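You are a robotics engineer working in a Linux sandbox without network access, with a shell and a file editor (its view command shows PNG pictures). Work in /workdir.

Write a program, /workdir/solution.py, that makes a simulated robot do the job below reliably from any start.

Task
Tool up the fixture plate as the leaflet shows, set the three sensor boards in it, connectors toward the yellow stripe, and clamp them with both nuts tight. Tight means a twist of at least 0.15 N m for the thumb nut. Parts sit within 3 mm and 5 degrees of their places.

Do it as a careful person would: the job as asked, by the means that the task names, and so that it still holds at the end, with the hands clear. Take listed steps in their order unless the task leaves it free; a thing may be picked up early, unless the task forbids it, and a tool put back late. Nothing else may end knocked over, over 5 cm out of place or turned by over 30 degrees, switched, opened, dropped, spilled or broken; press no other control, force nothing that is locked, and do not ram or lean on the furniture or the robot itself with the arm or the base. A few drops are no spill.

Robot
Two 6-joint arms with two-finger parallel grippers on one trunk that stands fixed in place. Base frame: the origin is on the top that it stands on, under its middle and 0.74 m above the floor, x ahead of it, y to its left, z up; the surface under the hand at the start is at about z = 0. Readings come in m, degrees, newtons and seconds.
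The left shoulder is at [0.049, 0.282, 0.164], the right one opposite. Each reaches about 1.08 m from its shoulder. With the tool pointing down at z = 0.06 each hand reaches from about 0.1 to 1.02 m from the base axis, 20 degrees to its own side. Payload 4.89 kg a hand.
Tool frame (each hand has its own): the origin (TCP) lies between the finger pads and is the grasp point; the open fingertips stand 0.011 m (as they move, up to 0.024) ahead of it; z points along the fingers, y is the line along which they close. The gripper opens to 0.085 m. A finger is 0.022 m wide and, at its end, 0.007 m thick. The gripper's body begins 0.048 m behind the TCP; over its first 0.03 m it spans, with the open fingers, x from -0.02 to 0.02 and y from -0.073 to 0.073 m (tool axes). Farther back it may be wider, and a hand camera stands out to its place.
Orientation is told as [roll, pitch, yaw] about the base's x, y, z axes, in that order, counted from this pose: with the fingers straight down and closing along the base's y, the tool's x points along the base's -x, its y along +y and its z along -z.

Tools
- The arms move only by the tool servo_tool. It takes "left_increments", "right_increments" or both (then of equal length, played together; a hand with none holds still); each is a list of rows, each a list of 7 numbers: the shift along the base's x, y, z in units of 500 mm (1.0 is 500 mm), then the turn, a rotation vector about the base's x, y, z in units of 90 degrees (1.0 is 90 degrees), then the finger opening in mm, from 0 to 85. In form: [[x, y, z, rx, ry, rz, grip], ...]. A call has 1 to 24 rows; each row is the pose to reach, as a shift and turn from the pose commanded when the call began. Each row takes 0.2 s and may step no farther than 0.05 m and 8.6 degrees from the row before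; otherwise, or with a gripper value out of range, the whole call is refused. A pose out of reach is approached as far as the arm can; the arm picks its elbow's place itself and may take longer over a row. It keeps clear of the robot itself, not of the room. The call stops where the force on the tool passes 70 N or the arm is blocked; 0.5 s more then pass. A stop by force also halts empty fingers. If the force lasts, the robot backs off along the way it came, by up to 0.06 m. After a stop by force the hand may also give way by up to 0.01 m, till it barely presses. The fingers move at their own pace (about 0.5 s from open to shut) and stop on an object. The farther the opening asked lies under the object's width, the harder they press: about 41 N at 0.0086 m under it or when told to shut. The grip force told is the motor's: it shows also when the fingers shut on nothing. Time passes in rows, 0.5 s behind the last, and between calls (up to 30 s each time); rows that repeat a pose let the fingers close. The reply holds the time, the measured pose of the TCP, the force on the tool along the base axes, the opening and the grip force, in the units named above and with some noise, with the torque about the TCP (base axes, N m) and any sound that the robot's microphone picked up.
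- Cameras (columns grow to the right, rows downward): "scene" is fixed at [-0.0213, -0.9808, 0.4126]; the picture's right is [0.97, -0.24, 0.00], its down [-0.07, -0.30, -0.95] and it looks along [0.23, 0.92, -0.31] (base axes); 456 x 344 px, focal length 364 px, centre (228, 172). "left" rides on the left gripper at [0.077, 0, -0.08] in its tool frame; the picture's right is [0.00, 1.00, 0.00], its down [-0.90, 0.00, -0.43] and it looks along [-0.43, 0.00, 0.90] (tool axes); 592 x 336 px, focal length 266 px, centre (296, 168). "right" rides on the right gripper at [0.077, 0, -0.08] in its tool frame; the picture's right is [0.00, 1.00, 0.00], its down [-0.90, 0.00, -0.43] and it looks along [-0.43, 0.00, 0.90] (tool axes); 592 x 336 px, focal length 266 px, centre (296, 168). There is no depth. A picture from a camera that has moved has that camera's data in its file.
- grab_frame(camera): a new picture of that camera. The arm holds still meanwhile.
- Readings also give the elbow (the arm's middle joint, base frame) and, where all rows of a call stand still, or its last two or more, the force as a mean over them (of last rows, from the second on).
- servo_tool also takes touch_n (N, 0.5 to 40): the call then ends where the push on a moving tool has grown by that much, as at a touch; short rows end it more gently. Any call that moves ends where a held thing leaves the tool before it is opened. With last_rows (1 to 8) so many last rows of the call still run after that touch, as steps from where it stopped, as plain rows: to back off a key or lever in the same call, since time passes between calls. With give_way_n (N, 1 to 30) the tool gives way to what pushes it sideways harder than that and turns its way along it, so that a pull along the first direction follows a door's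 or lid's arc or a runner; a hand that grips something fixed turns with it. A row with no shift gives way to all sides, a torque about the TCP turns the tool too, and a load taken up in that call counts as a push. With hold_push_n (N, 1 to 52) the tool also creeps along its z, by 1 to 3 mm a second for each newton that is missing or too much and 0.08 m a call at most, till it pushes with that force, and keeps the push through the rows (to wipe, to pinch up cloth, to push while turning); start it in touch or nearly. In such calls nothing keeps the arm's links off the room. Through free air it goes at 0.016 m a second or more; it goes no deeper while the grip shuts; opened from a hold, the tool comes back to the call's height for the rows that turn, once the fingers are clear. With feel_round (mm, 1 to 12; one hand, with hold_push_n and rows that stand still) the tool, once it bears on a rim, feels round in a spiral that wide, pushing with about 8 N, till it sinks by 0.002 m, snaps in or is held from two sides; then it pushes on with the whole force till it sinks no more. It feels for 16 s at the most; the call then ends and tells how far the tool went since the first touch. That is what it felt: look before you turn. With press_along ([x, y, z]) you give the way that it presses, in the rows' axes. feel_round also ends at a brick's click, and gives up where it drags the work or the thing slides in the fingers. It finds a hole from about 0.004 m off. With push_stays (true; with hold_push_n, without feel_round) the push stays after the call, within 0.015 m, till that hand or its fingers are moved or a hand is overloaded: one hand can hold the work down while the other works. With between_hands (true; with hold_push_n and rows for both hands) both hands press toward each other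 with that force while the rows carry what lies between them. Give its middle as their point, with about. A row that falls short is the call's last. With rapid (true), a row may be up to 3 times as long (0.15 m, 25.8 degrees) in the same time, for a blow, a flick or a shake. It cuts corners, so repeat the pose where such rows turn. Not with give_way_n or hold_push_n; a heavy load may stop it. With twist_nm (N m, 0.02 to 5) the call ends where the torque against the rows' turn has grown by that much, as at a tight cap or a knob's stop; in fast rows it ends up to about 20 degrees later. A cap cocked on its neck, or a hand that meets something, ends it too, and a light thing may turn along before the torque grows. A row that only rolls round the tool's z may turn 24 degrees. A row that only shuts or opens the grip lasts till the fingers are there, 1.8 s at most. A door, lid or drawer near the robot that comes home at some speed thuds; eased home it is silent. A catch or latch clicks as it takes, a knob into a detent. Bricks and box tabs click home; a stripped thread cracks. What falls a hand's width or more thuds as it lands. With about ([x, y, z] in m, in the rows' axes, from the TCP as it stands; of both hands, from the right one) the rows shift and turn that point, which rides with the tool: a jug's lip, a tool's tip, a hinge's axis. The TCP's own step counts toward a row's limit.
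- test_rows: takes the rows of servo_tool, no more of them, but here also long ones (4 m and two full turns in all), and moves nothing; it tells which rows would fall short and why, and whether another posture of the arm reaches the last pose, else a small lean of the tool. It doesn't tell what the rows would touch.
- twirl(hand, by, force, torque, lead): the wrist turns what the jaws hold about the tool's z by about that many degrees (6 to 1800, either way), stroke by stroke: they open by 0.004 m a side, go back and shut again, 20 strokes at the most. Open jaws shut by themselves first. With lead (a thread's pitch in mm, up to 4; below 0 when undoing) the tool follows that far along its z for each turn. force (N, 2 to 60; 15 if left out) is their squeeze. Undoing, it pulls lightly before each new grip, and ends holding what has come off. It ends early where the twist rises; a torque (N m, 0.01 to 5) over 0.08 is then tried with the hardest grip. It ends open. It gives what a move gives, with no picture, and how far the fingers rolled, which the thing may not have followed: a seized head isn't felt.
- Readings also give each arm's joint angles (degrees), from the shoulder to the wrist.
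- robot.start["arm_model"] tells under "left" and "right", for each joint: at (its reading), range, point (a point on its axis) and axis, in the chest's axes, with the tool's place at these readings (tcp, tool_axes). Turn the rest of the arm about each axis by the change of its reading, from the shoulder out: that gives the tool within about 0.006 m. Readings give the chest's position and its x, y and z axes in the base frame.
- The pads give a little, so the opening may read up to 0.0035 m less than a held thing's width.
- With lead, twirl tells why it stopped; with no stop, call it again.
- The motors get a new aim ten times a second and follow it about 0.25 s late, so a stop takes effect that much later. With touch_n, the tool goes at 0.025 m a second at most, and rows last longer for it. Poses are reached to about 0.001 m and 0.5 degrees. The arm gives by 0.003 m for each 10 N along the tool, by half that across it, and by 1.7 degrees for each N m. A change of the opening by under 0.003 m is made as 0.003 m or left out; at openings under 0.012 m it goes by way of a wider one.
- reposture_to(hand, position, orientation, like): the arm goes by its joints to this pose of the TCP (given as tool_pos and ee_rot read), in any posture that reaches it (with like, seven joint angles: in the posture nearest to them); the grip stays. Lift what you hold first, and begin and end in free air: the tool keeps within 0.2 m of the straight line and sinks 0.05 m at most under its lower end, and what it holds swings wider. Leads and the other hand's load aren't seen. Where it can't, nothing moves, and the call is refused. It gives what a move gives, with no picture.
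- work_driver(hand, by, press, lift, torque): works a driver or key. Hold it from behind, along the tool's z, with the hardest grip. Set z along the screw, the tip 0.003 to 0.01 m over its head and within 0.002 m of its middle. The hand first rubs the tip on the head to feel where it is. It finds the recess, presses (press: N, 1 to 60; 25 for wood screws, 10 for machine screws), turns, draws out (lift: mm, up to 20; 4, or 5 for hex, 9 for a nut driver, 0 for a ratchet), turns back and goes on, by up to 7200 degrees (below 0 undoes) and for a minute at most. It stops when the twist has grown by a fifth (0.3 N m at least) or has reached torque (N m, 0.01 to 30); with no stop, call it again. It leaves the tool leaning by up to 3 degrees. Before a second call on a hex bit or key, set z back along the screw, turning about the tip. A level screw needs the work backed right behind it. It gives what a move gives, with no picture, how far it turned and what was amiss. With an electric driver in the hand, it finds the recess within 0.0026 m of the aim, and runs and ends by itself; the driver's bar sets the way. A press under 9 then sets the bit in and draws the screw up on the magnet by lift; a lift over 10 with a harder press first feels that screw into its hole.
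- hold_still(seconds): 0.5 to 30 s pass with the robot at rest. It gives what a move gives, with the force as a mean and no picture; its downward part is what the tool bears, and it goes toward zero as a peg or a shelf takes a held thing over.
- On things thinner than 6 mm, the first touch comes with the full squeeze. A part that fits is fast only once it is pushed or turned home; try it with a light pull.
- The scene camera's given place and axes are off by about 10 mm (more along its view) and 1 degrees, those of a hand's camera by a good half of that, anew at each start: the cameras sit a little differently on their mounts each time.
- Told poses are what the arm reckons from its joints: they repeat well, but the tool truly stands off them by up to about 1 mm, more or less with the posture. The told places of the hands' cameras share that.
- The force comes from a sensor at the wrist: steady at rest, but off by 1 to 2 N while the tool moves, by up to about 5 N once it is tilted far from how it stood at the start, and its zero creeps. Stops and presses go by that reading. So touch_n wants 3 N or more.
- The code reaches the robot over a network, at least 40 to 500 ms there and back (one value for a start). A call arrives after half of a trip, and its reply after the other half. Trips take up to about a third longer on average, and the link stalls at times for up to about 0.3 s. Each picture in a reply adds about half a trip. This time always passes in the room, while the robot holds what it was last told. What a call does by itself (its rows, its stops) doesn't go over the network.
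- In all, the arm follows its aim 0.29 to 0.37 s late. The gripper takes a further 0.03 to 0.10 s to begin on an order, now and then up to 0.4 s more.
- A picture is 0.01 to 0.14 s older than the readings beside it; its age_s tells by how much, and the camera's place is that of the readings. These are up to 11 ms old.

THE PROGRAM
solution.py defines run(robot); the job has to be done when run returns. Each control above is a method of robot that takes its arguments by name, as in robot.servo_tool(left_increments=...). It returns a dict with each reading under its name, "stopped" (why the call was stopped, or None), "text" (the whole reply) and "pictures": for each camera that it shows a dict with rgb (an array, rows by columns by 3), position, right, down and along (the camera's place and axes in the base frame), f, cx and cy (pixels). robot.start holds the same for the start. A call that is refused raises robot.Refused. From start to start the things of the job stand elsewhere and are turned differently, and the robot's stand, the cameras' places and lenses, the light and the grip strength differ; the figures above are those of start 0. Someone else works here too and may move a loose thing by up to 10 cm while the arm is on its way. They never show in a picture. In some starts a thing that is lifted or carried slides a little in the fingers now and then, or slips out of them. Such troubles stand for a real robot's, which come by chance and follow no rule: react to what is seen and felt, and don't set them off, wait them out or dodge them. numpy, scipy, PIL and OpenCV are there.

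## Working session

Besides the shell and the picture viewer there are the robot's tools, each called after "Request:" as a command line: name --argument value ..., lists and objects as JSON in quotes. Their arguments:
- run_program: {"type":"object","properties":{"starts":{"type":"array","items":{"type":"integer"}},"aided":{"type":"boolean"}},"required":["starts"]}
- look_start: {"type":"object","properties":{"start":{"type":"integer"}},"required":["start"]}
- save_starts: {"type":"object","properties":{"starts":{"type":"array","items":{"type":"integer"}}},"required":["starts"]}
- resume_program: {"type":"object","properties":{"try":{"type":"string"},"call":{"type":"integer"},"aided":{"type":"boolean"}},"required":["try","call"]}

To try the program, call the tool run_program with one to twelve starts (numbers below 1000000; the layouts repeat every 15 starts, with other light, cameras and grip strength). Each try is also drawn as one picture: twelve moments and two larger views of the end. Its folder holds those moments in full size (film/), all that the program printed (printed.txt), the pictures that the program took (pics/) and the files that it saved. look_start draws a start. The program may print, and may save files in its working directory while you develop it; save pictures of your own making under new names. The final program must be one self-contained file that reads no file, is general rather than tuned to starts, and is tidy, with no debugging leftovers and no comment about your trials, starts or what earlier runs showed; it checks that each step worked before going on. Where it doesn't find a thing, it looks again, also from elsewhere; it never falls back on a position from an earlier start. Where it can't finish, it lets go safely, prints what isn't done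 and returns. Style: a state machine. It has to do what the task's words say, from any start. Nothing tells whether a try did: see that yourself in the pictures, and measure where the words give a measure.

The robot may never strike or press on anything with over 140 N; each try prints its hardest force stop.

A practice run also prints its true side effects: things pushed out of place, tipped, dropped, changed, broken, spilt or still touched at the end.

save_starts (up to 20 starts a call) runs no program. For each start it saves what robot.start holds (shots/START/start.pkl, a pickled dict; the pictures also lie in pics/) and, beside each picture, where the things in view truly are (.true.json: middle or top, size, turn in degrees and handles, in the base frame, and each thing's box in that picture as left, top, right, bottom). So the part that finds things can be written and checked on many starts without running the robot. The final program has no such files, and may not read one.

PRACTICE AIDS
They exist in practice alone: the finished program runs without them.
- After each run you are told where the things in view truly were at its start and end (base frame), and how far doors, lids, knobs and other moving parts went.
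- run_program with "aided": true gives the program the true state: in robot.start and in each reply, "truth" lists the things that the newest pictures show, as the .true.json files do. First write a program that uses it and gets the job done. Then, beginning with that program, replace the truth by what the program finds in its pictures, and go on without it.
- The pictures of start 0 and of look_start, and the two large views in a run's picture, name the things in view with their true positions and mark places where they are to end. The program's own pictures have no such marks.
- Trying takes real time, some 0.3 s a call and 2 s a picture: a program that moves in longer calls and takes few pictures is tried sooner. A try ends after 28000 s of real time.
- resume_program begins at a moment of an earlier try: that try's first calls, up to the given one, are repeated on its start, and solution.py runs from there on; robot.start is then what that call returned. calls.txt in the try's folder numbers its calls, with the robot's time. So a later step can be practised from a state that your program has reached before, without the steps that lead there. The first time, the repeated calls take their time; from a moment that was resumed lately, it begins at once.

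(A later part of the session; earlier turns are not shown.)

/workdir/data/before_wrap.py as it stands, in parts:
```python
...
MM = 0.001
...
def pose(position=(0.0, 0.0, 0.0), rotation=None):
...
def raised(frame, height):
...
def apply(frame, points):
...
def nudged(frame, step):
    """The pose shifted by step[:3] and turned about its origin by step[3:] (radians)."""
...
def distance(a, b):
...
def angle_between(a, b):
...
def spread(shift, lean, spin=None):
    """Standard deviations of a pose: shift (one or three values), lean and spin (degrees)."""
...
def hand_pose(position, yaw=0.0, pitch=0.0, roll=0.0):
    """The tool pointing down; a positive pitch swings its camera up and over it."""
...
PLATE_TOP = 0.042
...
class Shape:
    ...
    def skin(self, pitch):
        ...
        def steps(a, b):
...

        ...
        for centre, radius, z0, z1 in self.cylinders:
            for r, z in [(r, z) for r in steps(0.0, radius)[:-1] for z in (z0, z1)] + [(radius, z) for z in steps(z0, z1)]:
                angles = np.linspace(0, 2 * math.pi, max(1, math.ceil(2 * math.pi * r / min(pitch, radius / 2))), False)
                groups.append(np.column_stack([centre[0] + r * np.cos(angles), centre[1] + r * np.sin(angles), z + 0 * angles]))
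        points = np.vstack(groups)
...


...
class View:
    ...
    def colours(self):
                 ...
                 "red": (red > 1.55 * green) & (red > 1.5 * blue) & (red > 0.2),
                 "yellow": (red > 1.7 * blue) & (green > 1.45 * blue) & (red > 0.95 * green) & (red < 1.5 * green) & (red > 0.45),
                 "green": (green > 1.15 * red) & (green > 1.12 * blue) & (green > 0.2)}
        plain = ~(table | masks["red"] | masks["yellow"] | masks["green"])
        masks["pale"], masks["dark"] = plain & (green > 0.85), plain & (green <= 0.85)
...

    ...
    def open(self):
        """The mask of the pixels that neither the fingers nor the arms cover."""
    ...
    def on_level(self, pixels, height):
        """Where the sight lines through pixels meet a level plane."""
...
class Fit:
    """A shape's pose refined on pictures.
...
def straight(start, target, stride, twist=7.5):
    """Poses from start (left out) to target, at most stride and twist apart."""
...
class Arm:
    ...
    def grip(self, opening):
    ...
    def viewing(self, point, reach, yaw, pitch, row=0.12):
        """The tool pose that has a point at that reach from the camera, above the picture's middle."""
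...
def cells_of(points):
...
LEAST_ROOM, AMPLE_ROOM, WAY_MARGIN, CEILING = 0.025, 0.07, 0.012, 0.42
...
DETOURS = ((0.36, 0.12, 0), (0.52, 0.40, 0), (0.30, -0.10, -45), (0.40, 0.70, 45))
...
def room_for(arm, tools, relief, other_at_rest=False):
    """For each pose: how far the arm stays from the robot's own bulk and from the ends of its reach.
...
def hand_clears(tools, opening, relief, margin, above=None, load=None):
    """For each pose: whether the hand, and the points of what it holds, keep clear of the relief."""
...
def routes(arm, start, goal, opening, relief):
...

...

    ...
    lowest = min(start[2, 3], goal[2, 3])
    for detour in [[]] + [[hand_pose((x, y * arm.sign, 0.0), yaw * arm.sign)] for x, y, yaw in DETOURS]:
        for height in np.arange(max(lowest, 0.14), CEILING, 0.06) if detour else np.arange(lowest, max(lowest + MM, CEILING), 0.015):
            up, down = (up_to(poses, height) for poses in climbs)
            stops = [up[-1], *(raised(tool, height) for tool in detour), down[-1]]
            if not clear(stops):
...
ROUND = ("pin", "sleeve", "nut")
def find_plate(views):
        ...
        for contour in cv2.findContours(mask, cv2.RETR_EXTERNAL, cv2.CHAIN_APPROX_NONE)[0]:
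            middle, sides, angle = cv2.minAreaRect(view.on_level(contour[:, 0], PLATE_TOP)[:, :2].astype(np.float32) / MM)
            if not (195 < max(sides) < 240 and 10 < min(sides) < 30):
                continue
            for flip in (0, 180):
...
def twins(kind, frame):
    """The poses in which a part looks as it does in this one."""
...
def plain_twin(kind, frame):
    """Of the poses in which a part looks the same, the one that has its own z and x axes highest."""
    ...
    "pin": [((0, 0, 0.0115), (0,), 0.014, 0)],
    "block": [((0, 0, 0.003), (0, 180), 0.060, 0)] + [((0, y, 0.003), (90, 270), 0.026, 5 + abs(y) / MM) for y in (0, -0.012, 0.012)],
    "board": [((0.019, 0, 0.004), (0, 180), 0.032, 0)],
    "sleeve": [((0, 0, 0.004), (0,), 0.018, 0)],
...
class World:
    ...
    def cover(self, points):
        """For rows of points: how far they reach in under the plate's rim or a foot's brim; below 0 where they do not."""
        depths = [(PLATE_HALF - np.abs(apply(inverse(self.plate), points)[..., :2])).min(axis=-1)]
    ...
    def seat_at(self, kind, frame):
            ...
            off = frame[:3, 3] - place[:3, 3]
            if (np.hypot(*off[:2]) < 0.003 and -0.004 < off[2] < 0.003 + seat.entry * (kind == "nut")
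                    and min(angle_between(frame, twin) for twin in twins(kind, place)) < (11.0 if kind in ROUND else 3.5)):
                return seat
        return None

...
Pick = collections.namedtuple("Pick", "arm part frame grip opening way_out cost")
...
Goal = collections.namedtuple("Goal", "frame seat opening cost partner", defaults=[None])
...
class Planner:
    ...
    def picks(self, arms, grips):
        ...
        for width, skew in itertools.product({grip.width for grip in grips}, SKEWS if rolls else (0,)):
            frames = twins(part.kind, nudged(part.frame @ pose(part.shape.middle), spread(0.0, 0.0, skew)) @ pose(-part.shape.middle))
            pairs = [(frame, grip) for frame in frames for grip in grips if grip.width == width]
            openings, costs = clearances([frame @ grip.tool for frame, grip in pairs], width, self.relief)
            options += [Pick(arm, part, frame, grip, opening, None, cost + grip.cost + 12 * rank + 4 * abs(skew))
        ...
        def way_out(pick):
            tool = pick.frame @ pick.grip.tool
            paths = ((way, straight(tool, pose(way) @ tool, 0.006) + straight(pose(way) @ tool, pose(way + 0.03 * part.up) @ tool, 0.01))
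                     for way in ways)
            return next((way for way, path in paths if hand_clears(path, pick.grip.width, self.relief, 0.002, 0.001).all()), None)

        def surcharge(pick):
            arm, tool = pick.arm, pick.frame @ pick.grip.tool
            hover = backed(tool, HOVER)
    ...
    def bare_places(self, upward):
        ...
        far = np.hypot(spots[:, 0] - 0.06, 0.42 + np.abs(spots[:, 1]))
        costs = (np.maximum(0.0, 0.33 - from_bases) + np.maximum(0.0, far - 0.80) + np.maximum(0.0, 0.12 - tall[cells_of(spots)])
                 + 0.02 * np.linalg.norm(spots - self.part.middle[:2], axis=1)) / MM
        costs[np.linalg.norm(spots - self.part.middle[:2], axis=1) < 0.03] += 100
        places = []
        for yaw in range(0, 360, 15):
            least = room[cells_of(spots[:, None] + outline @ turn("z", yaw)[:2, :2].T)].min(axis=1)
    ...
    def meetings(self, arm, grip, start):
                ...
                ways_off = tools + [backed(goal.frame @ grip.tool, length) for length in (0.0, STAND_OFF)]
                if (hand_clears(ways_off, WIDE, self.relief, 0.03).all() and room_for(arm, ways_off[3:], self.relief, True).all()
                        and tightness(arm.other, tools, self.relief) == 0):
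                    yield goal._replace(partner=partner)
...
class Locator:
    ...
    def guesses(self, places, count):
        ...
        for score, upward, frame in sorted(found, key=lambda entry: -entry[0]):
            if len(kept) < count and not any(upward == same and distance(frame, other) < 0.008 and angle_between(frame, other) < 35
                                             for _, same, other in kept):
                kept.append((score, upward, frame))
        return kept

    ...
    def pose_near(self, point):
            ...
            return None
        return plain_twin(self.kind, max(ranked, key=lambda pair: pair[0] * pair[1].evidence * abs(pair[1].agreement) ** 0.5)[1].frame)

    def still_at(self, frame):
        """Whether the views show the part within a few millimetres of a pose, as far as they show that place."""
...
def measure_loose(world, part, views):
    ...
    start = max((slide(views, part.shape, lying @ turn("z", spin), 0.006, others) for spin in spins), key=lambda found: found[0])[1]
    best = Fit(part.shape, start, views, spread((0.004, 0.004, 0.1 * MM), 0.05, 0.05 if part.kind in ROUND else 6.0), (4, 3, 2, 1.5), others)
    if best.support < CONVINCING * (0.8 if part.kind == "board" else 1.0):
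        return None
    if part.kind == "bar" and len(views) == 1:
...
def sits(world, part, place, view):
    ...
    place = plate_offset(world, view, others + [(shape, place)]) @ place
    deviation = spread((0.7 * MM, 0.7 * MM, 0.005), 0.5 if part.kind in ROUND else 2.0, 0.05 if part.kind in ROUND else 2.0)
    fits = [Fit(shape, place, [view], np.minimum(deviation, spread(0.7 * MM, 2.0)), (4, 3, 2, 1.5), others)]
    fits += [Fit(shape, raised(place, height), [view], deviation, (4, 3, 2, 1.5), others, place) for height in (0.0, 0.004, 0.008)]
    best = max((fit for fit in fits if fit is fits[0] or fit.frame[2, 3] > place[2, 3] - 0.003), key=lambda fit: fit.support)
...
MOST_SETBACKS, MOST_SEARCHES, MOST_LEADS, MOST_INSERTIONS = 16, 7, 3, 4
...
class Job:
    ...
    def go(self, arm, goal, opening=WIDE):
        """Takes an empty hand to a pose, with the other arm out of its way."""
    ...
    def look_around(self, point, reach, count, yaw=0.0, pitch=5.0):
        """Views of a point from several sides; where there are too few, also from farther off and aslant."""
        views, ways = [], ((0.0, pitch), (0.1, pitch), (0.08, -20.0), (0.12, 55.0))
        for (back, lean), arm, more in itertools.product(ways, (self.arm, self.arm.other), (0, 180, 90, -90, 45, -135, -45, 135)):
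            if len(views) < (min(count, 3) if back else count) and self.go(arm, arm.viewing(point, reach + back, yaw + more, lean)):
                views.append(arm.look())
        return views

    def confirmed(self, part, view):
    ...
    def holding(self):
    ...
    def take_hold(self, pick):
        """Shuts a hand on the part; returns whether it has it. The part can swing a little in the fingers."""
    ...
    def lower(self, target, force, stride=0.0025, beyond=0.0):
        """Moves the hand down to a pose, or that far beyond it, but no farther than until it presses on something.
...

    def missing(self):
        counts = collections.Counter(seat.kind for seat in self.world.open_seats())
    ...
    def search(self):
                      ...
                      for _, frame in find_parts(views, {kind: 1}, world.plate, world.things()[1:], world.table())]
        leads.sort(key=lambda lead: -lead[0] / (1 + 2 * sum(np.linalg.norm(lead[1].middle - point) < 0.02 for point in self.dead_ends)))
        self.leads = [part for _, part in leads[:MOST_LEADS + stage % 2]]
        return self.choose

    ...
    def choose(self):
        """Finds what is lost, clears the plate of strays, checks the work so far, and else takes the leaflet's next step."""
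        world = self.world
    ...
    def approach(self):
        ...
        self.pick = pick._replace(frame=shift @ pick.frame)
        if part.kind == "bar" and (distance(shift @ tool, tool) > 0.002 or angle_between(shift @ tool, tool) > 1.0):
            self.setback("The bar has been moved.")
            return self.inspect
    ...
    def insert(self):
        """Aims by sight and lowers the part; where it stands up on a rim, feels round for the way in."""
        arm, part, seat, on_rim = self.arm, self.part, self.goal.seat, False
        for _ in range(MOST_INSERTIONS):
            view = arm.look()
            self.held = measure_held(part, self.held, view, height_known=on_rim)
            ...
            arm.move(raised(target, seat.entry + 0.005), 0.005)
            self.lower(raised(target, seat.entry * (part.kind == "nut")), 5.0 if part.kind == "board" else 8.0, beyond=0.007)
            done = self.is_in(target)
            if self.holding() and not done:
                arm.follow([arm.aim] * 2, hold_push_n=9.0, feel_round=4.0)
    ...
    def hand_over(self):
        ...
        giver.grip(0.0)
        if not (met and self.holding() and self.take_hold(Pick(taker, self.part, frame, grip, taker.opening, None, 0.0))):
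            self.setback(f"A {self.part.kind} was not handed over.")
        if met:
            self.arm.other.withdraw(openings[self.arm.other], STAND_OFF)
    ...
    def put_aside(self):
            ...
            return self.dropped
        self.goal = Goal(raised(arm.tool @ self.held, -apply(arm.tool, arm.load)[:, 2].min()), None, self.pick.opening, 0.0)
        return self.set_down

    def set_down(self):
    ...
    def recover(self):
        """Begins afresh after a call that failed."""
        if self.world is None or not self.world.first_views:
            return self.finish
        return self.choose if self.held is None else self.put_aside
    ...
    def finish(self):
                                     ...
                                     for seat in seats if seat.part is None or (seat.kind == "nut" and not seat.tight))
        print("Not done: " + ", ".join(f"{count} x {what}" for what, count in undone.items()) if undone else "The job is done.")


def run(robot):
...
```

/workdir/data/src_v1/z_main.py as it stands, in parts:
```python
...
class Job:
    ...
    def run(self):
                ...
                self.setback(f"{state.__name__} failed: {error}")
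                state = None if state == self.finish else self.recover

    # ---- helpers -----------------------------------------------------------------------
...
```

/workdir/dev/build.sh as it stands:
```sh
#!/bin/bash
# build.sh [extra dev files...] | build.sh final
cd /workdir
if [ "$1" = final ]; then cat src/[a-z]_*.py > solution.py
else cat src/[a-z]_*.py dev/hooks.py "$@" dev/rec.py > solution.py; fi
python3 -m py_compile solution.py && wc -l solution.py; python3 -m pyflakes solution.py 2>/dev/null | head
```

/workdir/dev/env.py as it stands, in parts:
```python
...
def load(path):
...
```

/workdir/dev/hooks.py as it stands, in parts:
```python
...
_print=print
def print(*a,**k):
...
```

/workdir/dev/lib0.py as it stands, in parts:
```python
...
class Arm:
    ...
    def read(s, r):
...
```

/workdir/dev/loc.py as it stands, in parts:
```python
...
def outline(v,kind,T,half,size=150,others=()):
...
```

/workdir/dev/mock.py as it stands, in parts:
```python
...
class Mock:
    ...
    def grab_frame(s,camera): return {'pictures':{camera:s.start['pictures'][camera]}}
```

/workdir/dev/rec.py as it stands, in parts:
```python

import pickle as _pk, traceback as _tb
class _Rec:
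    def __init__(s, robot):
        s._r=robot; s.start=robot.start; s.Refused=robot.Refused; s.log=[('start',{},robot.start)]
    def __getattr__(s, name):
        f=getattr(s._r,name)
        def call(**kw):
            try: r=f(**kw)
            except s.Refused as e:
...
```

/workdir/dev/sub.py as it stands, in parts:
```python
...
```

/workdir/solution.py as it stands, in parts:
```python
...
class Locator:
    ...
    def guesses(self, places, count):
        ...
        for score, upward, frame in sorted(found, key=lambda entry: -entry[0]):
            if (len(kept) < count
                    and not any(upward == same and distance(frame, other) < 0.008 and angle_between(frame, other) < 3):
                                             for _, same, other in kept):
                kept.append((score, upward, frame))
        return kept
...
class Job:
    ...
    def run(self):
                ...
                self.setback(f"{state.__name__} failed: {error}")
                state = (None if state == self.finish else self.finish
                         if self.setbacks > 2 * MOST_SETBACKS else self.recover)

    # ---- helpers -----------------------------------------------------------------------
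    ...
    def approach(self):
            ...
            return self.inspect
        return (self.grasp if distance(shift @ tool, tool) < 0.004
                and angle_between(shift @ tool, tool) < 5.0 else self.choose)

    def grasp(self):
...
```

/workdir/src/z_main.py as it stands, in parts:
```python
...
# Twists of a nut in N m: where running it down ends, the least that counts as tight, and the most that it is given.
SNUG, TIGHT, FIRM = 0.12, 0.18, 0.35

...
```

```bash
cd /workdir; python3 - <<'E'
exec(open('/workdir/dev/sub.py').read())
sub('k','''            if (len(kept) < count
                    and not any(upward == same and distance(frame, other) < 0.008 and angle_between(frame, other) < 3):
                                             for _, same, other in kept):
''','''            if len(kept) < count and not any(
                    upward == same and distance(frame, other) < 0.008 and angle_between(frame, other) < 35
                    for _, same, other in kept):
''')
E
dev/build.sh final; python3 -c "
import ast
print(ast.dump(ast.parse(open('solution.py').read()))==ast.dump(ast.parse(open('data/before_wrap.py').read())))"
python3 - <<'E'
exec(open('/workdir/dev/sub.py').read())
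sub('c','''            for r, z in [(r, z) for r in steps(0.0, radius)[:-1]
                         for z in (z0, z1)] + [(radius, z) for z in steps(z0, z1)]:
''','''            ends = [(r, z) for r in steps(0.0, radius)[:-1] for z in (z0, z1)]
            for r, z in ends + [(radius, z) for z in steps(z0, z1)]:
''')
sub('d','''                 "yellow": (red > 1.7 * blue) & (green > 1.45 * blue)
                 & (red > 0.95 * green) & (red < 1.5 * green) & (red > 0.45),
''','''                 "yellow": ((red > 1.7 * blue) & (green > 1.45 * blue)
                            & (red > 0.95 * green) & (red < 1.5 * green) & (red > 0.45)),
''')
sub('g','''    for detour in [[]] + [[hand_pose((x, y * arm.sign, 0.0), yaw * arm.sign)] for x, y, yaw in DETOURS]:
        for height in np.arange(max(lowest, 0.14), CEILING,
                                0.06) if detour else np.arange(lowest, max(lowest + MM, CEILING), 0.015):
''','''    fine, coarse = np.arange(lowest, max(lowest + MM, CEILING), 0.015), np.arange(max(lowest, 0.14), CEILING, 0.06)
    for detour in [[]] + [[hand_pose((x, y * arm.sign, 0.0), yaw * arm.sign)] for x, y, yaw in DETOURS]:
        for height in coarse if detour else fine:
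''')
sub('h','''            middle, sides, angle = cv2.minAreaRect(view.on_level(contour[:, 0], PLATE_TOP)[:, :2].astype(np.float32)
                                                   / MM)
''','''            outline = view.on_level(contour[:, 0], PLATE_TOP)[:, :2]
            middle, sides, angle = cv2.minAreaRect(outline.astype(np.float32) / MM)
''')
sub('i','''            if (np.hypot(*off[:2]) < 0.003 and -0.004 < off[2] < 0.003 + seat.entry * (kind == "nut")
                    and min(angle_between(frame, twin) for twin in twins(kind, place))
                < (11.0 if kind in ROUND else 3.5)):
''','''            near = np.hypot(*off[:2]) < 0.003 and -0.004 < off[2] < 0.003 + seat.entry * (kind == "nut")
            if near and any(angle_between(frame, twin) < (11 if kind in ROUND else 3.5) for twin in twins(kind, place)):
''')
sub('i','''"""For rows of points: how far they reach in under the plate's rim or a foot's brim; below 0 where they do not."""''',
 '''"""For rows of points: how far they reach in under the plate's rim or a foot's brim; below 0 if they do not."""''')
sub('i','''    "block": [((0, 0, 0.003), (0, 180), 0.060, 0)]
                 + [((0, y''','''    "block": [((0, 0, 0.003), (0, 180), 0.060, 0)]
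    + [((0, y''')
sub('j','''.all()
                    and room_for(arm, ways_off[3:]''','''.all()
                        and room_for(arm, ways_off[3:]''')
sub('j','''        costs = (np.maximum(0.0, 0.33 - from_bases) + np.maximum(0.0, far - 0.80)
                 + np.maximum(0.0, 0.12 - tall[cells_of(spots)])
                 + 0.02 * np.linalg.norm(spots - self.part.middle[:2], axis=1)) / MM
        costs[np.linalg.norm(spots - self.part.middle[:2], axis=1) < 0.03] += 100
''','''        away = np.linalg.norm(spots - self.part.middle[:2], axis=1)
        costs = (np.maximum(0.0, 0.33 - from_bases) + np.maximum(0.0, far - 0.80)
                 + np.maximum(0.0, 0.12 - tall[cells_of(spots)]) + 0.02 * away) / MM
        costs[away < 0.03] += 100
''')
sub('j','''            frames = twins(part.kind, nudged(part.frame @ pose(part.shape.middle), spread(0.0, 0.0, skew))
                           @ pose(-part.shape.middle))
''','''            swivelled = nudged(part.frame @ pose(part.shape.middle), spread(0.0, 0.0, skew))
            frames = twins(part.kind, swivelled @ pose(-part.shape.middle))
''')
sub('j','''            paths = ((way, straight(tool, pose(way) @ tool, 0.006)
                      + straight(pose(way) @ tool, pose(way + 0.03 * part.up) @ tool, 0.01))
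                     for way in ways)
            return next((way for way, path in paths
                         if hand_clears(path, pick.grip.width, self.relief, 0.002, 0.001).all()), None)
''','''            for way in ways:
                out = pose(way) @ tool
                path = straight(tool, out, 0.006) + straight(out, pose(0.03 * part.up) @ out, 0.01)
                if hand_clears(path, pick.grip.width, self.relief, 0.002, 0.001).all():
                    return way
            return None
''')
sub('k','''        return plain_twin(self.kind, max(ranked, key=lambda pair: pair[0]
                                         * pair[1].evidence * abs(pair[1].agreement) ** 0.5)[1].frame)
''','''        _, best = max(ranked, key=lambda pair: pair[0] * pair[1].evidence * abs(pair[1].agreement) ** 0.5)
        return plain_twin(self.kind, best.frame)
''')
sub('l','''    deviation = spread((0.7 * MM, 0.7 * MM, 0.005), 0.5
                       if part.kind in ROUND else 2.0, 0.05 if part.kind in ROUND else 2.0)
''','''    lean, spin = (0.5, 0.05) if part.kind in ROUND else (2.0, 2.0)
    deviation = spread((0.7 * MM, 0.7 * MM, 0.005), lean, spin)
''')
sub('l','''    best = Fit(part.shape, start, views,
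               spread((0.004, 0.004, 0.1 * MM), 0.05, 0.05 if part.kind in ROUND else 6.0), (4, 3, 2, 1.5), others)
''','''    deviation = spread((0.004, 0.004, 0.1 * MM), 0.05, 0.05 if part.kind in ROUND else 6.0)
    best = Fit(part.shape, start, views, deviation, (4, 3, 2, 1.5), others)
''')
sub('z','''        print("Not done: " + ", ".join(f"{count} x {what}" for what, count in undone.items())
              if undone else "The job is done.")
''','''        report = ", ".join(f"{count} x {what}" for what, count in undone.items())
        print(f"Not done: {report}." if undone else "The job is done.")
''')
sub('z','''        self.goal = Goal(raised(arm.tool @ self.held, -apply(arm.tool, arm.load)[:, 2].min()),
                         None, self.pick.opening, 0.0)
''','''        below = raised(arm.tool @ self.held, -apply(arm.tool, arm.load)[:, 2].min())
        self.goal = Goal(below, None, self.pick.opening, 0.0)
''')
sub('z','''        if not (met and self.holding()
                and self.take_hold(Pick(taker, self.part, frame, grip, taker.opening, None, 0.0))):
''','''        pick = Pick(taker, self.part, frame, grip, taker.opening, None, 0.0)
        if not (met and self.holding() and self.take_hold(pick)):
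''')
sub('z','''            self.lower(raised(target, seat.entry * (part.kind == "nut")), 5.0
                       if part.kind == "board" else 8.0, beyond=0.007)
''','''            self.lower(raised(target, seat.entry) if part.kind == "nut" else target, force, beyond=0.007)
''')
sub('z','''self.goal.seat, False
        for _ in range(MOST_INSERTIONS):''','''self.goal.seat, False
        force = 5.0 if part.kind == "board" else 8.0
        for _ in range(MOST_INSERTIONS):''')
sub('z','''        if part.kind == "bar" and (distance(shift @ tool, tool) > 0.002 or angle_between(shift @ tool, tool) > 1.0):
''','''        moved, turned = distance(shift @ tool, tool), angle_between(shift @ tool, tool)
        if part.kind == "bar" and (moved > 0.002 or turned > 1.0):
''')
sub('z','''        return (self.grasp if distance(shift @ tool, tool) < 0.004
                and angle_between(shift @ tool, tool) < 5.0 else self.choose)
''','''        return self.grasp if moved < 0.004 and turned < 5.0 else self.choose
''')
sub('z','''"""Finds what is lost, clears the plate of strays, checks the work so far, and else takes the leaflet's next step."""''',
'''"""Finds what is lost, clears strays off the plate, checks the work so far, or takes the leaflet's next step."""''')
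sub('z','''        leads.sort(key=lambda lead: -lead[0]
                   / (1 + 2 * sum(np.linalg.norm(lead[1].middle - point) < 0.02 for point in self.dead_ends)))
''','''        leads.sort(key=lambda lead: -lead[0] / (1 + 2 * self.dead_ends_near(lead[1].middle)))
''')
sub('z','''    def missing(self):''','''    def dead_ends_near(self, point):
        return sum(np.linalg.norm(point - end) < 0.02 for end in self.dead_ends)

    def missing(self):''')
sub('z','''        views, ways = [], ((0.0, pitch), (0.1, pitch), (0.08, -20.0), (0.12, 55.0))
        for (back, lean), arm, more in itertools.product(ways, (self.arm, self.arm.other),
                                                         (0, 180, 90, -90, 45, -135, -45, 135)):
            if (len(views) < (min(count, 3) if back else count)
                    and self.go(arm, arm.viewing(point, reach + back, yaw + more, lean))):
''','''        views, ways = [], ((0.0, pitch), (0.1, pitch), (0.08, -20.0), (0.12, 55.0))
        sides = (0, 180, 90, -90, 45, -135, -45, 135)
        for (back, lean), arm, side in itertools.product(ways, (self.arm, self.arm.other), sides):
            wanted = min(count, 3) if back else count
            if len(views) < wanted and self.go(arm, arm.viewing(point, reach + back, yaw + side, lean)):
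''')
sub('z','''                state = (None if state == self.finish else self.finish
                         if self.setbacks > 2 * MOST_SETBACKS else self.recover)
''','''                state = None if state == self.finish else self.recover
''')
sub('z','''        if self.world is None or not self.world.first_views:
            return self.finish''','''        if self.world is None or not self.world.first_views or self.setbacks > 2 * MOST_SETBACKS:
            return self.finish''')
E
dev/build.sh final; python3 dev/lint.py | grep -v "unused local"; awk 'length>120' solution.py; sed -n '/def finish/,$p' solution.py
```

```text
2583 solution.py
True
2584 solution.py
unused globals []
unused attrs set()
unknown attrs {'width', 'cost', '_replace', 'way_out', '__dict__'}
long lines Counter() 2584
    def finish(self):
        for arm in (self.arm, self.arm.other):
            self.rest(arm)
        seats = leaflet_steps() if self.world is None else self.world.seats
        undone = collections.Counter(f"{seat.kind} not set" if seat.part is None else "nut not tight"
                                     for seat in seats if seat.part is None or (seat.kind == "nut" and not seat.tight))
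        report = ", ".join(f"{count} x {what}" for what, count in undone.items())
        print(f"Not done: {report}." if undone else "The job is done.")


def run(robot):
    Job(robot).run()
```

```bash
cd /workdir; python3 - <<'E'
exec(open('/workdir/dev/sub.py').read())
sub('z','''state = None if state == self.finish else self.recover''','''state = self.report if state == self.finish else self.recover''')
sub('z','''    def finish(self):
        for arm in (self.arm, self.arm.other):
            self.rest(arm)
        seats =''','''    def finish(self):
        """Puts down what may still be held, and takes both hands clear."""
        if self.held is not None:
            self.lower(raised(self.arm.aim, -self.arm.aim[2, 3]), 4.0, 0.004)
            self.let_go(self.pick.opening)
        for arm in (self.arm, self.arm.other):
            self.rest(arm)
        return self.report

    def report(self):
        seats =''')
sub('z','''        report = ", ".join(f"{count} x {what}" for what, count in undone.items())
        print(f"Not done: {report}." if''','''        listed = ", ".join(f"{count} x {what}" for what, count in undone.items())
        print(f"Not done: {listed}." if''')
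E
cat > dev/exp_tight.py <<'E'

import pickle as _p
def run(robot):
    s0=_p.load(open('/workdir/data/start5.pkl','rb')); s0.update({k:v for k,v in robot.start.items() if k!='pictures'}); robot.start=s0
    job=Job(robot); _JOB.append(job); job.arm=job.arms[1]
    def nut(): return [x['yaw'] for x in robot.grab_frame(camera='right')['truth'] if 'nut' in x['name'] and x['centre'][2]>0.07]
    seated=hand_pose((0.3046,-0.2773,0.1064),-15)
    _print(nut())
    for k in range(2): _print(job.tighten(seated),nut(),robot.log[-2][2]['time_s'])
    _print(open('trace.txt').read())
E
python3 -c "
import pickle
pickle.dump(pickle.load(open('runs/037_start5/log.pkl','rb'))[0][2],open('data/start5.pkl','wb'))"; dev/build.sh dev/exp_tight.py
```

```text
2702 solution.py
```

Request:
resume_program --try "037_start5" --call 993 --aided true

```text
start 5: the program ran to its end; ended at 3151 s after 87 calls; force stops 0; side effects: none; picture: runs/042_start5/film.png
truly, at the start (base frame, m): support pin middle [0.495, -0.463, 0.012], turned -11.0 degrees; stop block middle [0.456, 0.164, 0.011], turned 1.0 degrees; support pin middle [0.449, -0.442, 0.012], turned 38.0 degrees; stop block middle [0.447, -0.055, 0.011], turned -103.0 degrees; stop block middle [0.353, 0.194, 0.011], turned 158.0 degrees; sensor board middle [0.435, 0.062, 0.006], turned 48.0 degrees; support pin middle [0.351, -0.595, 0.012], turned 141.0 degrees; stop block middle [0.489, 0.275, 0.011], turned -29.0 degrees; stop block middle [0.383, 0.271, 0.011], turned 83.0 degrees; hold-down bar middle [0.349, -0.361, 0.008], turned -12.0 degrees; thumb nut middle [0.353, -0.518, 0.01], turned 142.0 degrees; leaflet middle [0.625, -0.129, 0.133], turned -91.0 degrees; black antistatic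 tote middle [0.61, 0.29, 0.028], turned -90.0 degrees
truly, at the end (base frame, m): stop block middle [0.352, -0.222, 0.053], turned 90.0 degrees; sensor board middle [0.305, -0.14, 0.062], turned -90.0 degrees; stop block middle [0.258, -0.14, 0.053], turned -90.0 degrees; stop block middle [0.258, -0.222, 0.053], turned -90.0 degrees; sensor board middle [0.304, -0.222, 0.062], turned -90.0 degrees; hold-down bar middle [0.305, -0.14, 0.066], turned 90.0 degrees; spacer sleeve middle [0.305, -0.277, 0.052], turned -22.0 degrees; thumb nut middle [0.353, -0.518, 0.01], turned 142.0 degrees; thumb nut middle [0.305, -0.277, 0.083], turned 14.0 degrees; pin holder middle [0.255, -0.485, 0.008], turned -90.0 degrees; leaflet middle [0.625, -0.129, 0.133], turned -91.0 degrees; price list book middle [0.61, -0.56, 0.008], turned -84.0 degrees
[-92.0]
True [18.0] 3079.9
True [14.0] 3150.6
44     twist True 234.0 the twist at the wrist rose to the torque asked for grip 22.5 -2 0 8 14 17 16 11 9 11 8 5 1 2 14 18 20 24 18 19 15 11 8 5 -1 2 12 17 22 19 13 13 12 7 5 -1 7 9 20 20 15 0
87     twist True 20.0 the twist at the wrist rose to the torque asked for grip 22.3 -1 -4 8 5 -5 8 11 23 14 15 14 12 9 6 3 4 14 24 18 19 14 10 10 7 4 0 12 20 23 17 16 11 8 8 3 2 6 17 25 10 -2
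```

```bash
cd /workdir; sed -i 's/^SNUG, TIGHT, FIRM = 0.12, 0.18, 0.35/SNUG, TIGHT, FIRM = 0.12, 0.16, 0.35/' src/z_main.py
dev/build.sh
```

```text
2692 solution.py
```

Request:
run_program --starts '[46,47,48,49,50,51]'

```text
start 46: the program ran to its end; ended at 2122 s after 733 calls; force stops 0; side effects: none; picture: runs/043_start46/film.png
truly, at the start (base frame, m): support pin middle [0.579, -0.353, 0.012], turned -86.0 degrees; stop block middle [0.432, -0.171, 0.011], turned 107.0 degrees; stop block middle [0.356, 0.186, 0.011], turned -53.0 degrees; sensor board middle [0.151, 0.275, 0.006], turned 129.0 degrees; stop block middle [0.375, 0.393, 0.011], turned 65.0 degrees; stop block middle [0.481, -0.023, 0.011], turned 141.0 degrees; sensor board middle [0.467, 0.338, 0.006], turned -114.0 degrees; stop block middle [0.449, 0.257, 0.011], turned 174.0 degrees; stop block middle [0.371, 0.269, 0.011], turned -113.0 degrees; sensor board middle [0.212, 0.094, 0.024], turned -117.0 degrees; hold-down bar middle [0.448, -0.398, 0.008], turned -180.0 degrees; spacer sleeve middle [0.162, -0.611, 0.01], turned -138.0 degrees; thumb nut middle [0.164, -0.215, 0.01], turned 15.0 degrees; thumb nut middle [0.43, -0.537, 0.01], turned -112.0 degrees; black antistatic tote middle [0.61, 0.29, 0.028], turned -90.0 degrees; leaflet middle [0.641, -0.105, 0.133], turned -91.0 degrees
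truly, at the end (base frame, m): stop block middle [0.352, -0.222, 0.053], turned 90.0 degrees; stop block middle [0.258, -0.058, 0.053], turned -90.0 degrees; sensor board middle [0.306, -0.222, 0.062], turned -90.0 degrees; stop block middle [0.258, -0.222, 0.053], turned -90.0 degrees; stop block middle [0.352, -0.14, 0.053], turned 90.0 degrees; sensor board middle [0.305, -0.14, 0.062], turned -90.0 degrees; stop block middle [0.352, -0.058, 0.053], turned 90.0 degrees; stop block middle [0.258, -0.14, 0.053], turned -90.0 degrees; sensor board middle [0.305, -0.058, 0.062], turned -90.0 degrees; hold-down bar middle [0.305, -0.14, 0.066], turned -90.0 degrees; thumb nut middle [0.305, -0.277, 0.083], turned -5.0 degrees; thumb nut middle [0.305, -0.003, 0.083], turned 29.0 degrees
101 pin (578.9 -353.3 0.0|y-0.0 t0.0) right w14 o24 lean14 c30+8 -> ASIDE (440.0 50.0 0.0|y90.0 t0.0)
116 A pin is set down to be taken again.
136 examine pin(440.4 50.0 -0.0|y79.2 t0.0)
149 pin (231.7 -576.4 0.0|y0.0 t0.0) right w14 o24 lean29 c31+9 -> ASIDE (160.0 -100.0 0.0|y-150.0 t0.0)
158 A pin is set down to be taken again.
174 examine pin(160.0 -100.2 0.0|y70.1 t0.0)
217 A block does not show under the hand.
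245 examine block(359.8 123.8 -0.1|y31.0 t0.0)
281 A block slipped out of the fingers.
313 examine block(262.0 -137.9 55.8|y77.5 t83.5)
313 block (262.0 -137.9 55.8|y77.5 t83.5) left w60 o69 lean38 c49+7 -> ASIDE (410.0 70.0 0.0|y90.0 t0.0)
326 A block slipped out of the fingers.
362 examine block(308.6 -99.8 41.9|y104.2 t0.0)
484 sleeve (161.6 -611.8 0.0|y0.0 t0.0) right w18 o27 lean30 c40+10 -> ASIDE (160.0 -100.0 -0.5|y90.0 t0.0)
499 A sleeve is set down to be taken again.
514 examine sleeve(160.2 -100.6 -0.4|y87.5 t0.0)
559 A nut slipped out of the fingers.
594 examine nut(337.3 -397.9 12.6|y157.3 t90.0)
640 nut (337.3 -397.9 12.6|y157.3 t90.0) right w25 o35 lean45 c48+11 -> ASIDE (350.0 130.0 0.0|y-150.0 t0.0)
654 A nut is set down to be taken again.
672 examine nut(349.9 129.9 -0.1|y108.1 t0.0)
734 The job is done.

start 47: the program ran to its end; ended at 1644 s after 648 calls; force stops 0; side effects: none; picture: runs/043_start47/film.png
truly, at the start (base frame, m): support pin middle [0.145, -0.269, 0.012], turned -54.0 degrees; stop block middle [0.416, 0.04, 0.011], turned -72.0 degrees; sensor board middle [0.335, 0.354, 0.006], turned 125.0 degrees; support pin middle [0.363, -0.325, 0.012], turned -6.0 degrees; stop block middle [0.271, 0.151, 0.011], turned 147.0 degrees; stop block middle [0.399, 0.225, 0.011], turned 168.0 degrees; support pin middle [0.22, -0.33, 0.012], turned 83.0 degrees; stop block middle [0.457, 0.349, 0.011], turned 99.0 degrees; stop block middle [0.484, 0.255, 0.011], turned 172.0 degrees; sensor board middle [0.453, 0.112, 0.006], turned -93.0 degrees; hold-down bar middle [0.455, -0.162, 0.008], turned -79.0 degrees; spacer sleeve middle [0.153, -0.376, 0.01], turned 24.0 degrees; spacer sleeve middle [0.176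, -0.23, 0.01], turned -71.0 degrees; thumb nut middle [0.332, -0.538, 0.01], turned 162.0 degrees; thumb nut middle [0.319, -0.413, 0.01], turned -82.0 degrees; leaflet middle [0.631, -0.134, 0.133], turned -92.0 degrees
truly, at the end (base frame, m): stop block middle [0.258, -0.14, 0.053], turned -90.0 degrees; sensor board middle [0.306, -0.14, 0.062], turned -90.0 degrees; stop block middle [0.352, -0.058, 0.053], turned 90.0 degrees; stop block middle [0.352, -0.14, 0.053], turned 90.0 degrees; sensor board middle [0.304, -0.222, 0.062], turned -90.0 degrees; stop block middle [0.258, -0.222, 0.053], turned -90.0 degrees; stop block middle [0.352, -0.222, 0.053], turned 90.0 degrees; sensor board middle [0.305, -0.058, 0.062], turned -90.0 degrees; hold-down bar middle [0.305, -0.14, 0.066], turned -90.0 degrees; spacer sleeve middle [0.305, -0.277, 0.052], turned -42.0 degrees; thumb nut middle [0.305, -0.003, 0.083], turned -139.0 degrees; thumb nut middle [0.305, -0.277, 0.083], turned -112.0 degrees
133 A block does not show under the hand.
166 examine block(349.9 84.4 -0.2|y18.1 t0.0)
291 board (104.9 277.9 0.1|y48.5 t1.0) right w11 o20 lean14 c37+4 -> ASIDE (290.0 180.0 0.0|y30.0 t0.0)
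298 A board is set down to be taken again.
317 examine board(291.2 179.3 -0.2|y30.3 t0.0)
354 sleeve (152.9 -377.0 0.0|y-0.0 t0.0) left w18 o27 lean45 c68+9 -> ASIDE (150.0 -100.0 -0.5|y105.0 t0.0)
363 A sleeve is set down to be taken again.
382 examine sleeve(150.3 -99.8 -0.4|y-147.1 t0.0)
649 The job is done.

start 48: the program ran to its end; ended at 1882 s after 761 calls; force stops 0; side effects: none; picture: runs/043_start48/film.png
truly, at the start (base frame, m): stop block middle [0.405, 0.122, 0.011], turned -24.0 degrees; stop block middle [0.007, 0.098, 0.011], turned -40.0 degrees; sensor board middle [0.295, 0.113, 0.006], turned -3.0 degrees; stop block middle [0.199, 0.415, 0.011], turned -111.0 degrees; stop block middle [0.362, 0.257, 0.011], turned -83.0 degrees; sensor board middle [0.139, 0.244, 0.009], turned -148.0 degrees; stop block middle [0.283, 0.41, 0.011], turned -8.0 degrees; stop block middle [0.452, 0.391, 0.011], turned 98.0 degrees; sensor board middle [0.402, 0.07, 0.006], turned 75.0 degrees; hold-down bar middle [0.388, -0.153, 0.008], turned -101.0 degrees; spacer sleeve middle [0.445, -0.34, 0.01], turned -65.0 degrees; thumb nut middle [0.204, -0.307, 0.01], turned -171.0 degrees; price list book middle [0.56, -0.51, 0.008], turned -84.0 degrees; black antistatic tote middle [0.56, 0.34, 0.028], turned -90.0 degrees; leaflet middle [0.579, -0.03, 0.133], turned -91.0 degrees
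truly, at the end (base frame, m): stop block middle [0.208, -0.09, 0.053], turned -90.0 degrees; stop block middle [0.302, -0.172, 0.053], turned 90.0 degrees; sensor board middle [0.255, -0.172, 0.062], turned -90.0 degrees; stop block middle [0.208, -0.172, 0.053], turned -90.0 degrees; stop block middle [0.208, -0.008, 0.053], turned -90.0 degrees; sensor board middle [0.255, -0.091, 0.062], turned -90.0 degrees; stop block middle [0.302, -0.008, 0.053], turned 90.0 degrees; stop block middle [0.302, -0.09, 0.053], turned 90.0 degrees; sensor board middle [0.256, -0.009, 0.062], turned -90.0 degrees; hold-down bar middle [0.255, -0.09, 0.066], turned 90.0 degrees; thumb nut middle [0.255, -0.227, 0.083], turned 170.0 degrees; thumb nut middle [0.255, 0.047, 0.083], turned 96.0 degrees
206 A block does not show under the hand.
275 examine block(-57.2 152.1 0.0|y53.3 t0.0)
306 The right hand did not get to a block.
306 block (200.1 415.9 0.0|y-21.0 t0.0) right w60 o69 lean15 c22+4 -> ASIDE (360.0 280.0 0.0|y-30.0 t0.0)
317 A block slipped out of the fingers.
364 examine block(215.7 411.8 -0.1|y-29.9 t0.1)
568 nut (233.0 -594.1 0.0|y0.0 t0.0) right w25 o35 lean30 c36+6 -> ASIDE (380.0 -310.0 0.0|y-150.0 t0.0)
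582 A nut is set down to be taken again.
601 examine nut(380.1 -310.8 -0.1|y-147.6 t0.0)
762 The job is done.

start 49: the program ran to its end; ended at 1506 s after 622 calls; force stops 0; side effects: none; picture: runs/043_start49/film.png
truly, at the start (base frame, m): support pin middle [0.259, -0.39, 0.012], turned -173.0 degrees; stop block middle [0.103, -0.131, 0.011], turned 117.0 degrees; sensor board middle [0.243, 0.263, 0.02], turned -104.0 degrees; support pin middle [0.381, -0.485, 0.012], turned -127.0 degrees; stop block middle [0.195, 0.219, 0.011], turned 117.0 degrees; stop block middle [0.167, 0.077, 0.011], turned -140.0 degrees; sensor board middle [0.183, 0.135, 0.009], turned -108.0 degrees; support pin middle [0.31, -0.544, 0.012], turned -159.0 degrees; stop block middle [0.416, 0.332, 0.011], turned -9.0 degrees; stop block middle [0.16, 0.301, 0.011], turned 63.0 degrees; sensor board middle [0.487, 0.082, 0.006], turned -17.0 degrees; hold-down bar middle [0.252, -0.331, 0.008], turned 2.0 degrees; spacer sleeve middle [0.376, -0.412, 0.01], turned -31.0 degrees; spacer sleeve middle [0.318, -0.421, 0.01], turned 91.0 degrees; thumb nut middle [0.432, -0.283, 0.01], turned -176.0 degrees; thumb nut middle [0.444, -0.418, 0.01], turned 133.0 degrees
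truly, at the end (base frame, m): stop block middle [0.352, -0.058, 0.053], turned 90.0 degrees; stop block middle [0.352, -0.222, 0.053], turned 90.0 degrees; sensor board middle [0.304, -0.141, 0.062], turned -90.0 degrees; stop block middle [0.352, -0.14, 0.053], turned 90.0 degrees; stop block middle [0.258, -0.058, 0.053], turned -90.0 degrees; sensor board middle [0.305, -0.058, 0.062], turned -90.0 degrees; stop block middle [0.258, -0.14, 0.053], turned -90.0 degrees; stop block middle [0.258, -0.222, 0.053], turned -90.0 degrees; sensor board middle [0.304, -0.222, 0.062], turned -90.0 degrees; hold-down bar middle [0.305, -0.141, 0.066], turned 90.0 degrees; spacer sleeve middle [0.305, -0.277, 0.052], turned 91.0 degrees; thumb nut middle [0.305, -0.277, 0.083], turned 134.0 degrees; thumb nut middle [0.305, -0.003, 0.083], turned 160.0 degrees
339 A bar slipped out of the fingers.
372 examine bar(283.3 -342.2 0.1|y94.6 t0.0)
623 The job is done.

start 50: the program ran to its end; ended at 1425 s after 566 calls; force stops 0; side effects: none; picture: runs/043_start50/film.png
truly, at the start (base frame, m): support pin middle [0.495, -0.463, 0.012], turned -11.0 degrees; stop block middle [0.4, 0.385, 0.011], turned -137.0 degrees; stop block middle [0.456, 0.164, 0.011], turned 1.0 degrees; sensor board middle [0.18, 0.256, 0.006], turned 3.0 degrees; support pin middle [0.449, -0.442, 0.012], turned 38.0 degrees; stop block middle [0.447, -0.055, 0.011], turned -103.0 degrees; stop block middle [0.353, 0.194, 0.011], turned 158.0 degrees; sensor board middle [0.435, 0.062, 0.006], turned 48.0 degrees; support pin middle [0.351, -0.595, 0.012], turned 141.0 degrees; stop block middle [0.489, 0.275, 0.011], turned -29.0 degrees; stop block middle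 [0.383, 0.271, 0.011], turned 83.0 degrees; sensor board middle [0.293, 0.352, 0.009], turned 125.0 degrees; hold-down bar middle [0.349, -0.361, 0.008], turned -12.0 degrees; spacer sleeve middle [0.169, -0.34, 0.01], turned 132.0 degrees; thumb nut middle [0.353, -0.519, 0.01], turned 142.0 degrees; thumb nut middle [0.274, -0.676, 0.01], turned -30.0 degrees
truly, at the end (base frame, m): stop block middle [0.258, -0.222, 0.053], turned -90.0 degrees; stop block middle [0.352, -0.058, 0.053], turned 90.0 degrees; stop block middle [0.258, -0.14, 0.053], turned -90.0 degrees; stop block middle [0.352, -0.222, 0.053], turned 90.0 degrees; sensor board middle [0.305, -0.222, 0.062], turned -90.0 degrees; hold-down bar middle [0.305, -0.14, 0.066], turned -90.0 degrees; spacer sleeve middle [0.305, -0.277, 0.052], turned 147.0 degrees
307 sleeve (214.7 -626.6 0.1|y0.0 t0.0) right w18 o27 lean15 c28+11 -> ASIDE (160.0 -100.0 -0.5|y-90.0 t0.0)
322 A sleeve is set down to be taken again.
337 examine sleeve(159.9 -100.5 -0.4|y163.0 t0.0)
567 The job is done.

start 51: the program ran to its end; ended at 1772 s after 830 calls; force stops 0; side effects: none; picture: runs/043_start51/film.png
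truly, at the start (base frame, m): stop block middle [0.394, 0.206, 0.011], turned 149.0 degrees; stop block middle [0.324, 0.145, 0.011], turned 14.0 degrees; sensor board middle [0.451, 0.33, 0.006], turned -3.0 degrees; stop block middle [0.316, 0.231, 0.011], turned -102.0 degrees; stop block middle [0.467, 0.126, 0.011], turned -44.0 degrees; stop block middle [0.369, 0.365, 0.011], turned -119.0 degrees; stop block middle [0.484, 0.0, 0.011], turned -140.0 degrees; sensor board middle [0.433, -0.112, 0.006], turned 143.0 degrees; hold-down bar middle [0.052, -0.208, 0.008], turned 80.0 degrees; spacer sleeve middle [0.417, -0.319, 0.01], turned -85.0 degrees; spacer sleeve middle [0.165, -0.458, 0.01], turned 85.0 degrees; thumb nut middle [0.344, -0.43, 0.01], turned 74.0 degrees; thumb nut middle [0.344, -0.523, 0.01], turned 1.0 degrees; leaflet middle [0.637, -0.123, 0.133], turned -91.0 degrees; black antistatic tote middle [0.61, 0.34, 0.028], turned -90.0 degrees; price list book middle [0.61, -0.51, 0.008], turned -84.0 degrees
truly, at the end (base frame, m): stop block middle [0.352, -0.09, 0.053], turned 90.0 degrees; stop block middle [0.352, -0.008, 0.053], turned 90.0 degrees; sensor board middle [0.305, -0.172, 0.062], turned -90.0 degrees; stop block middle [0.258, -0.008, 0.053], turned -90.0 degrees; stop block middle [0.258, -0.09, 0.053], turned -90.0 degrees; sensor board middle [0.304, -0.09, 0.062], turned -90.0 degrees; stop block middle [0.352, -0.172, 0.053], turned 90.0 degrees; stop block middle [0.258, -0.172, 0.053], turned -90.0 degrees; sensor board middle [0.306, -0.008, 0.062], turned -90.0 degrees; hold-down bar middle [0.305, -0.09, 0.066], turned -90.0 degrees; spacer sleeve middle [0.305, -0.227, 0.052], turned -70.0 degrees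; thumb nut middle [0.305, -0.227, 0.083], turned 44.0 degrees; thumb nut middle [0.305, 0.047, 0.083], turned 54.0 degrees
178 A block does not show under the hand.
205 examine block(412.8 148.6 -0.3|y98.3 t0.0)
287 board (433.0 -111.5 -0.6|y-127.1 t0.8) right w11 o20 lean14 c40+4 -> ASIDE (460.0 120.0 0.0|y-105.0 t0.0)
295 A board slipped out of the fingers.
329 examine board(459.8 120.2 -0.2|y-105.4 t0.0)
362 sleeve (165.5 -458.6 0.0|y0.0 t0.0) right w18 o27 lean44 c74+7 -> ASIDE (160.0 -100.0 -0.5|y90.0 t0.0)
375 No way was found to carry a sleeve.
392 A sleeve is set down to be taken again.
411 examine sleeve(164.4 -458.5 -0.4|y110.9 t0.0)
411 sleeve (164.4 -458.5 -0.4|y110.9 t0.0) right w18 o27 lean45 c83+12 -> ASIDE (280.0 170.0 -0.5|y90.0 t0.0)
476 No way was found to carry a sleeve.
556 A sleeve is set down to be taken again.
587 examine sleeve(164.3 -458.1 -0.4|y-169.8 t0.0)
587 sleeve (164.3 -458.1 -0.4|y-169.8 t0.0) right w18 o27 lean30 c91+7 -> ASIDE (160.0 -100.0 -0.5|y90.0 t0.0)
597 A sleeve is set down to be taken again.
613 examine sleeve(159.9 -100.1 -0.3|y-152.2 t0.0)
831 The job is done.
```

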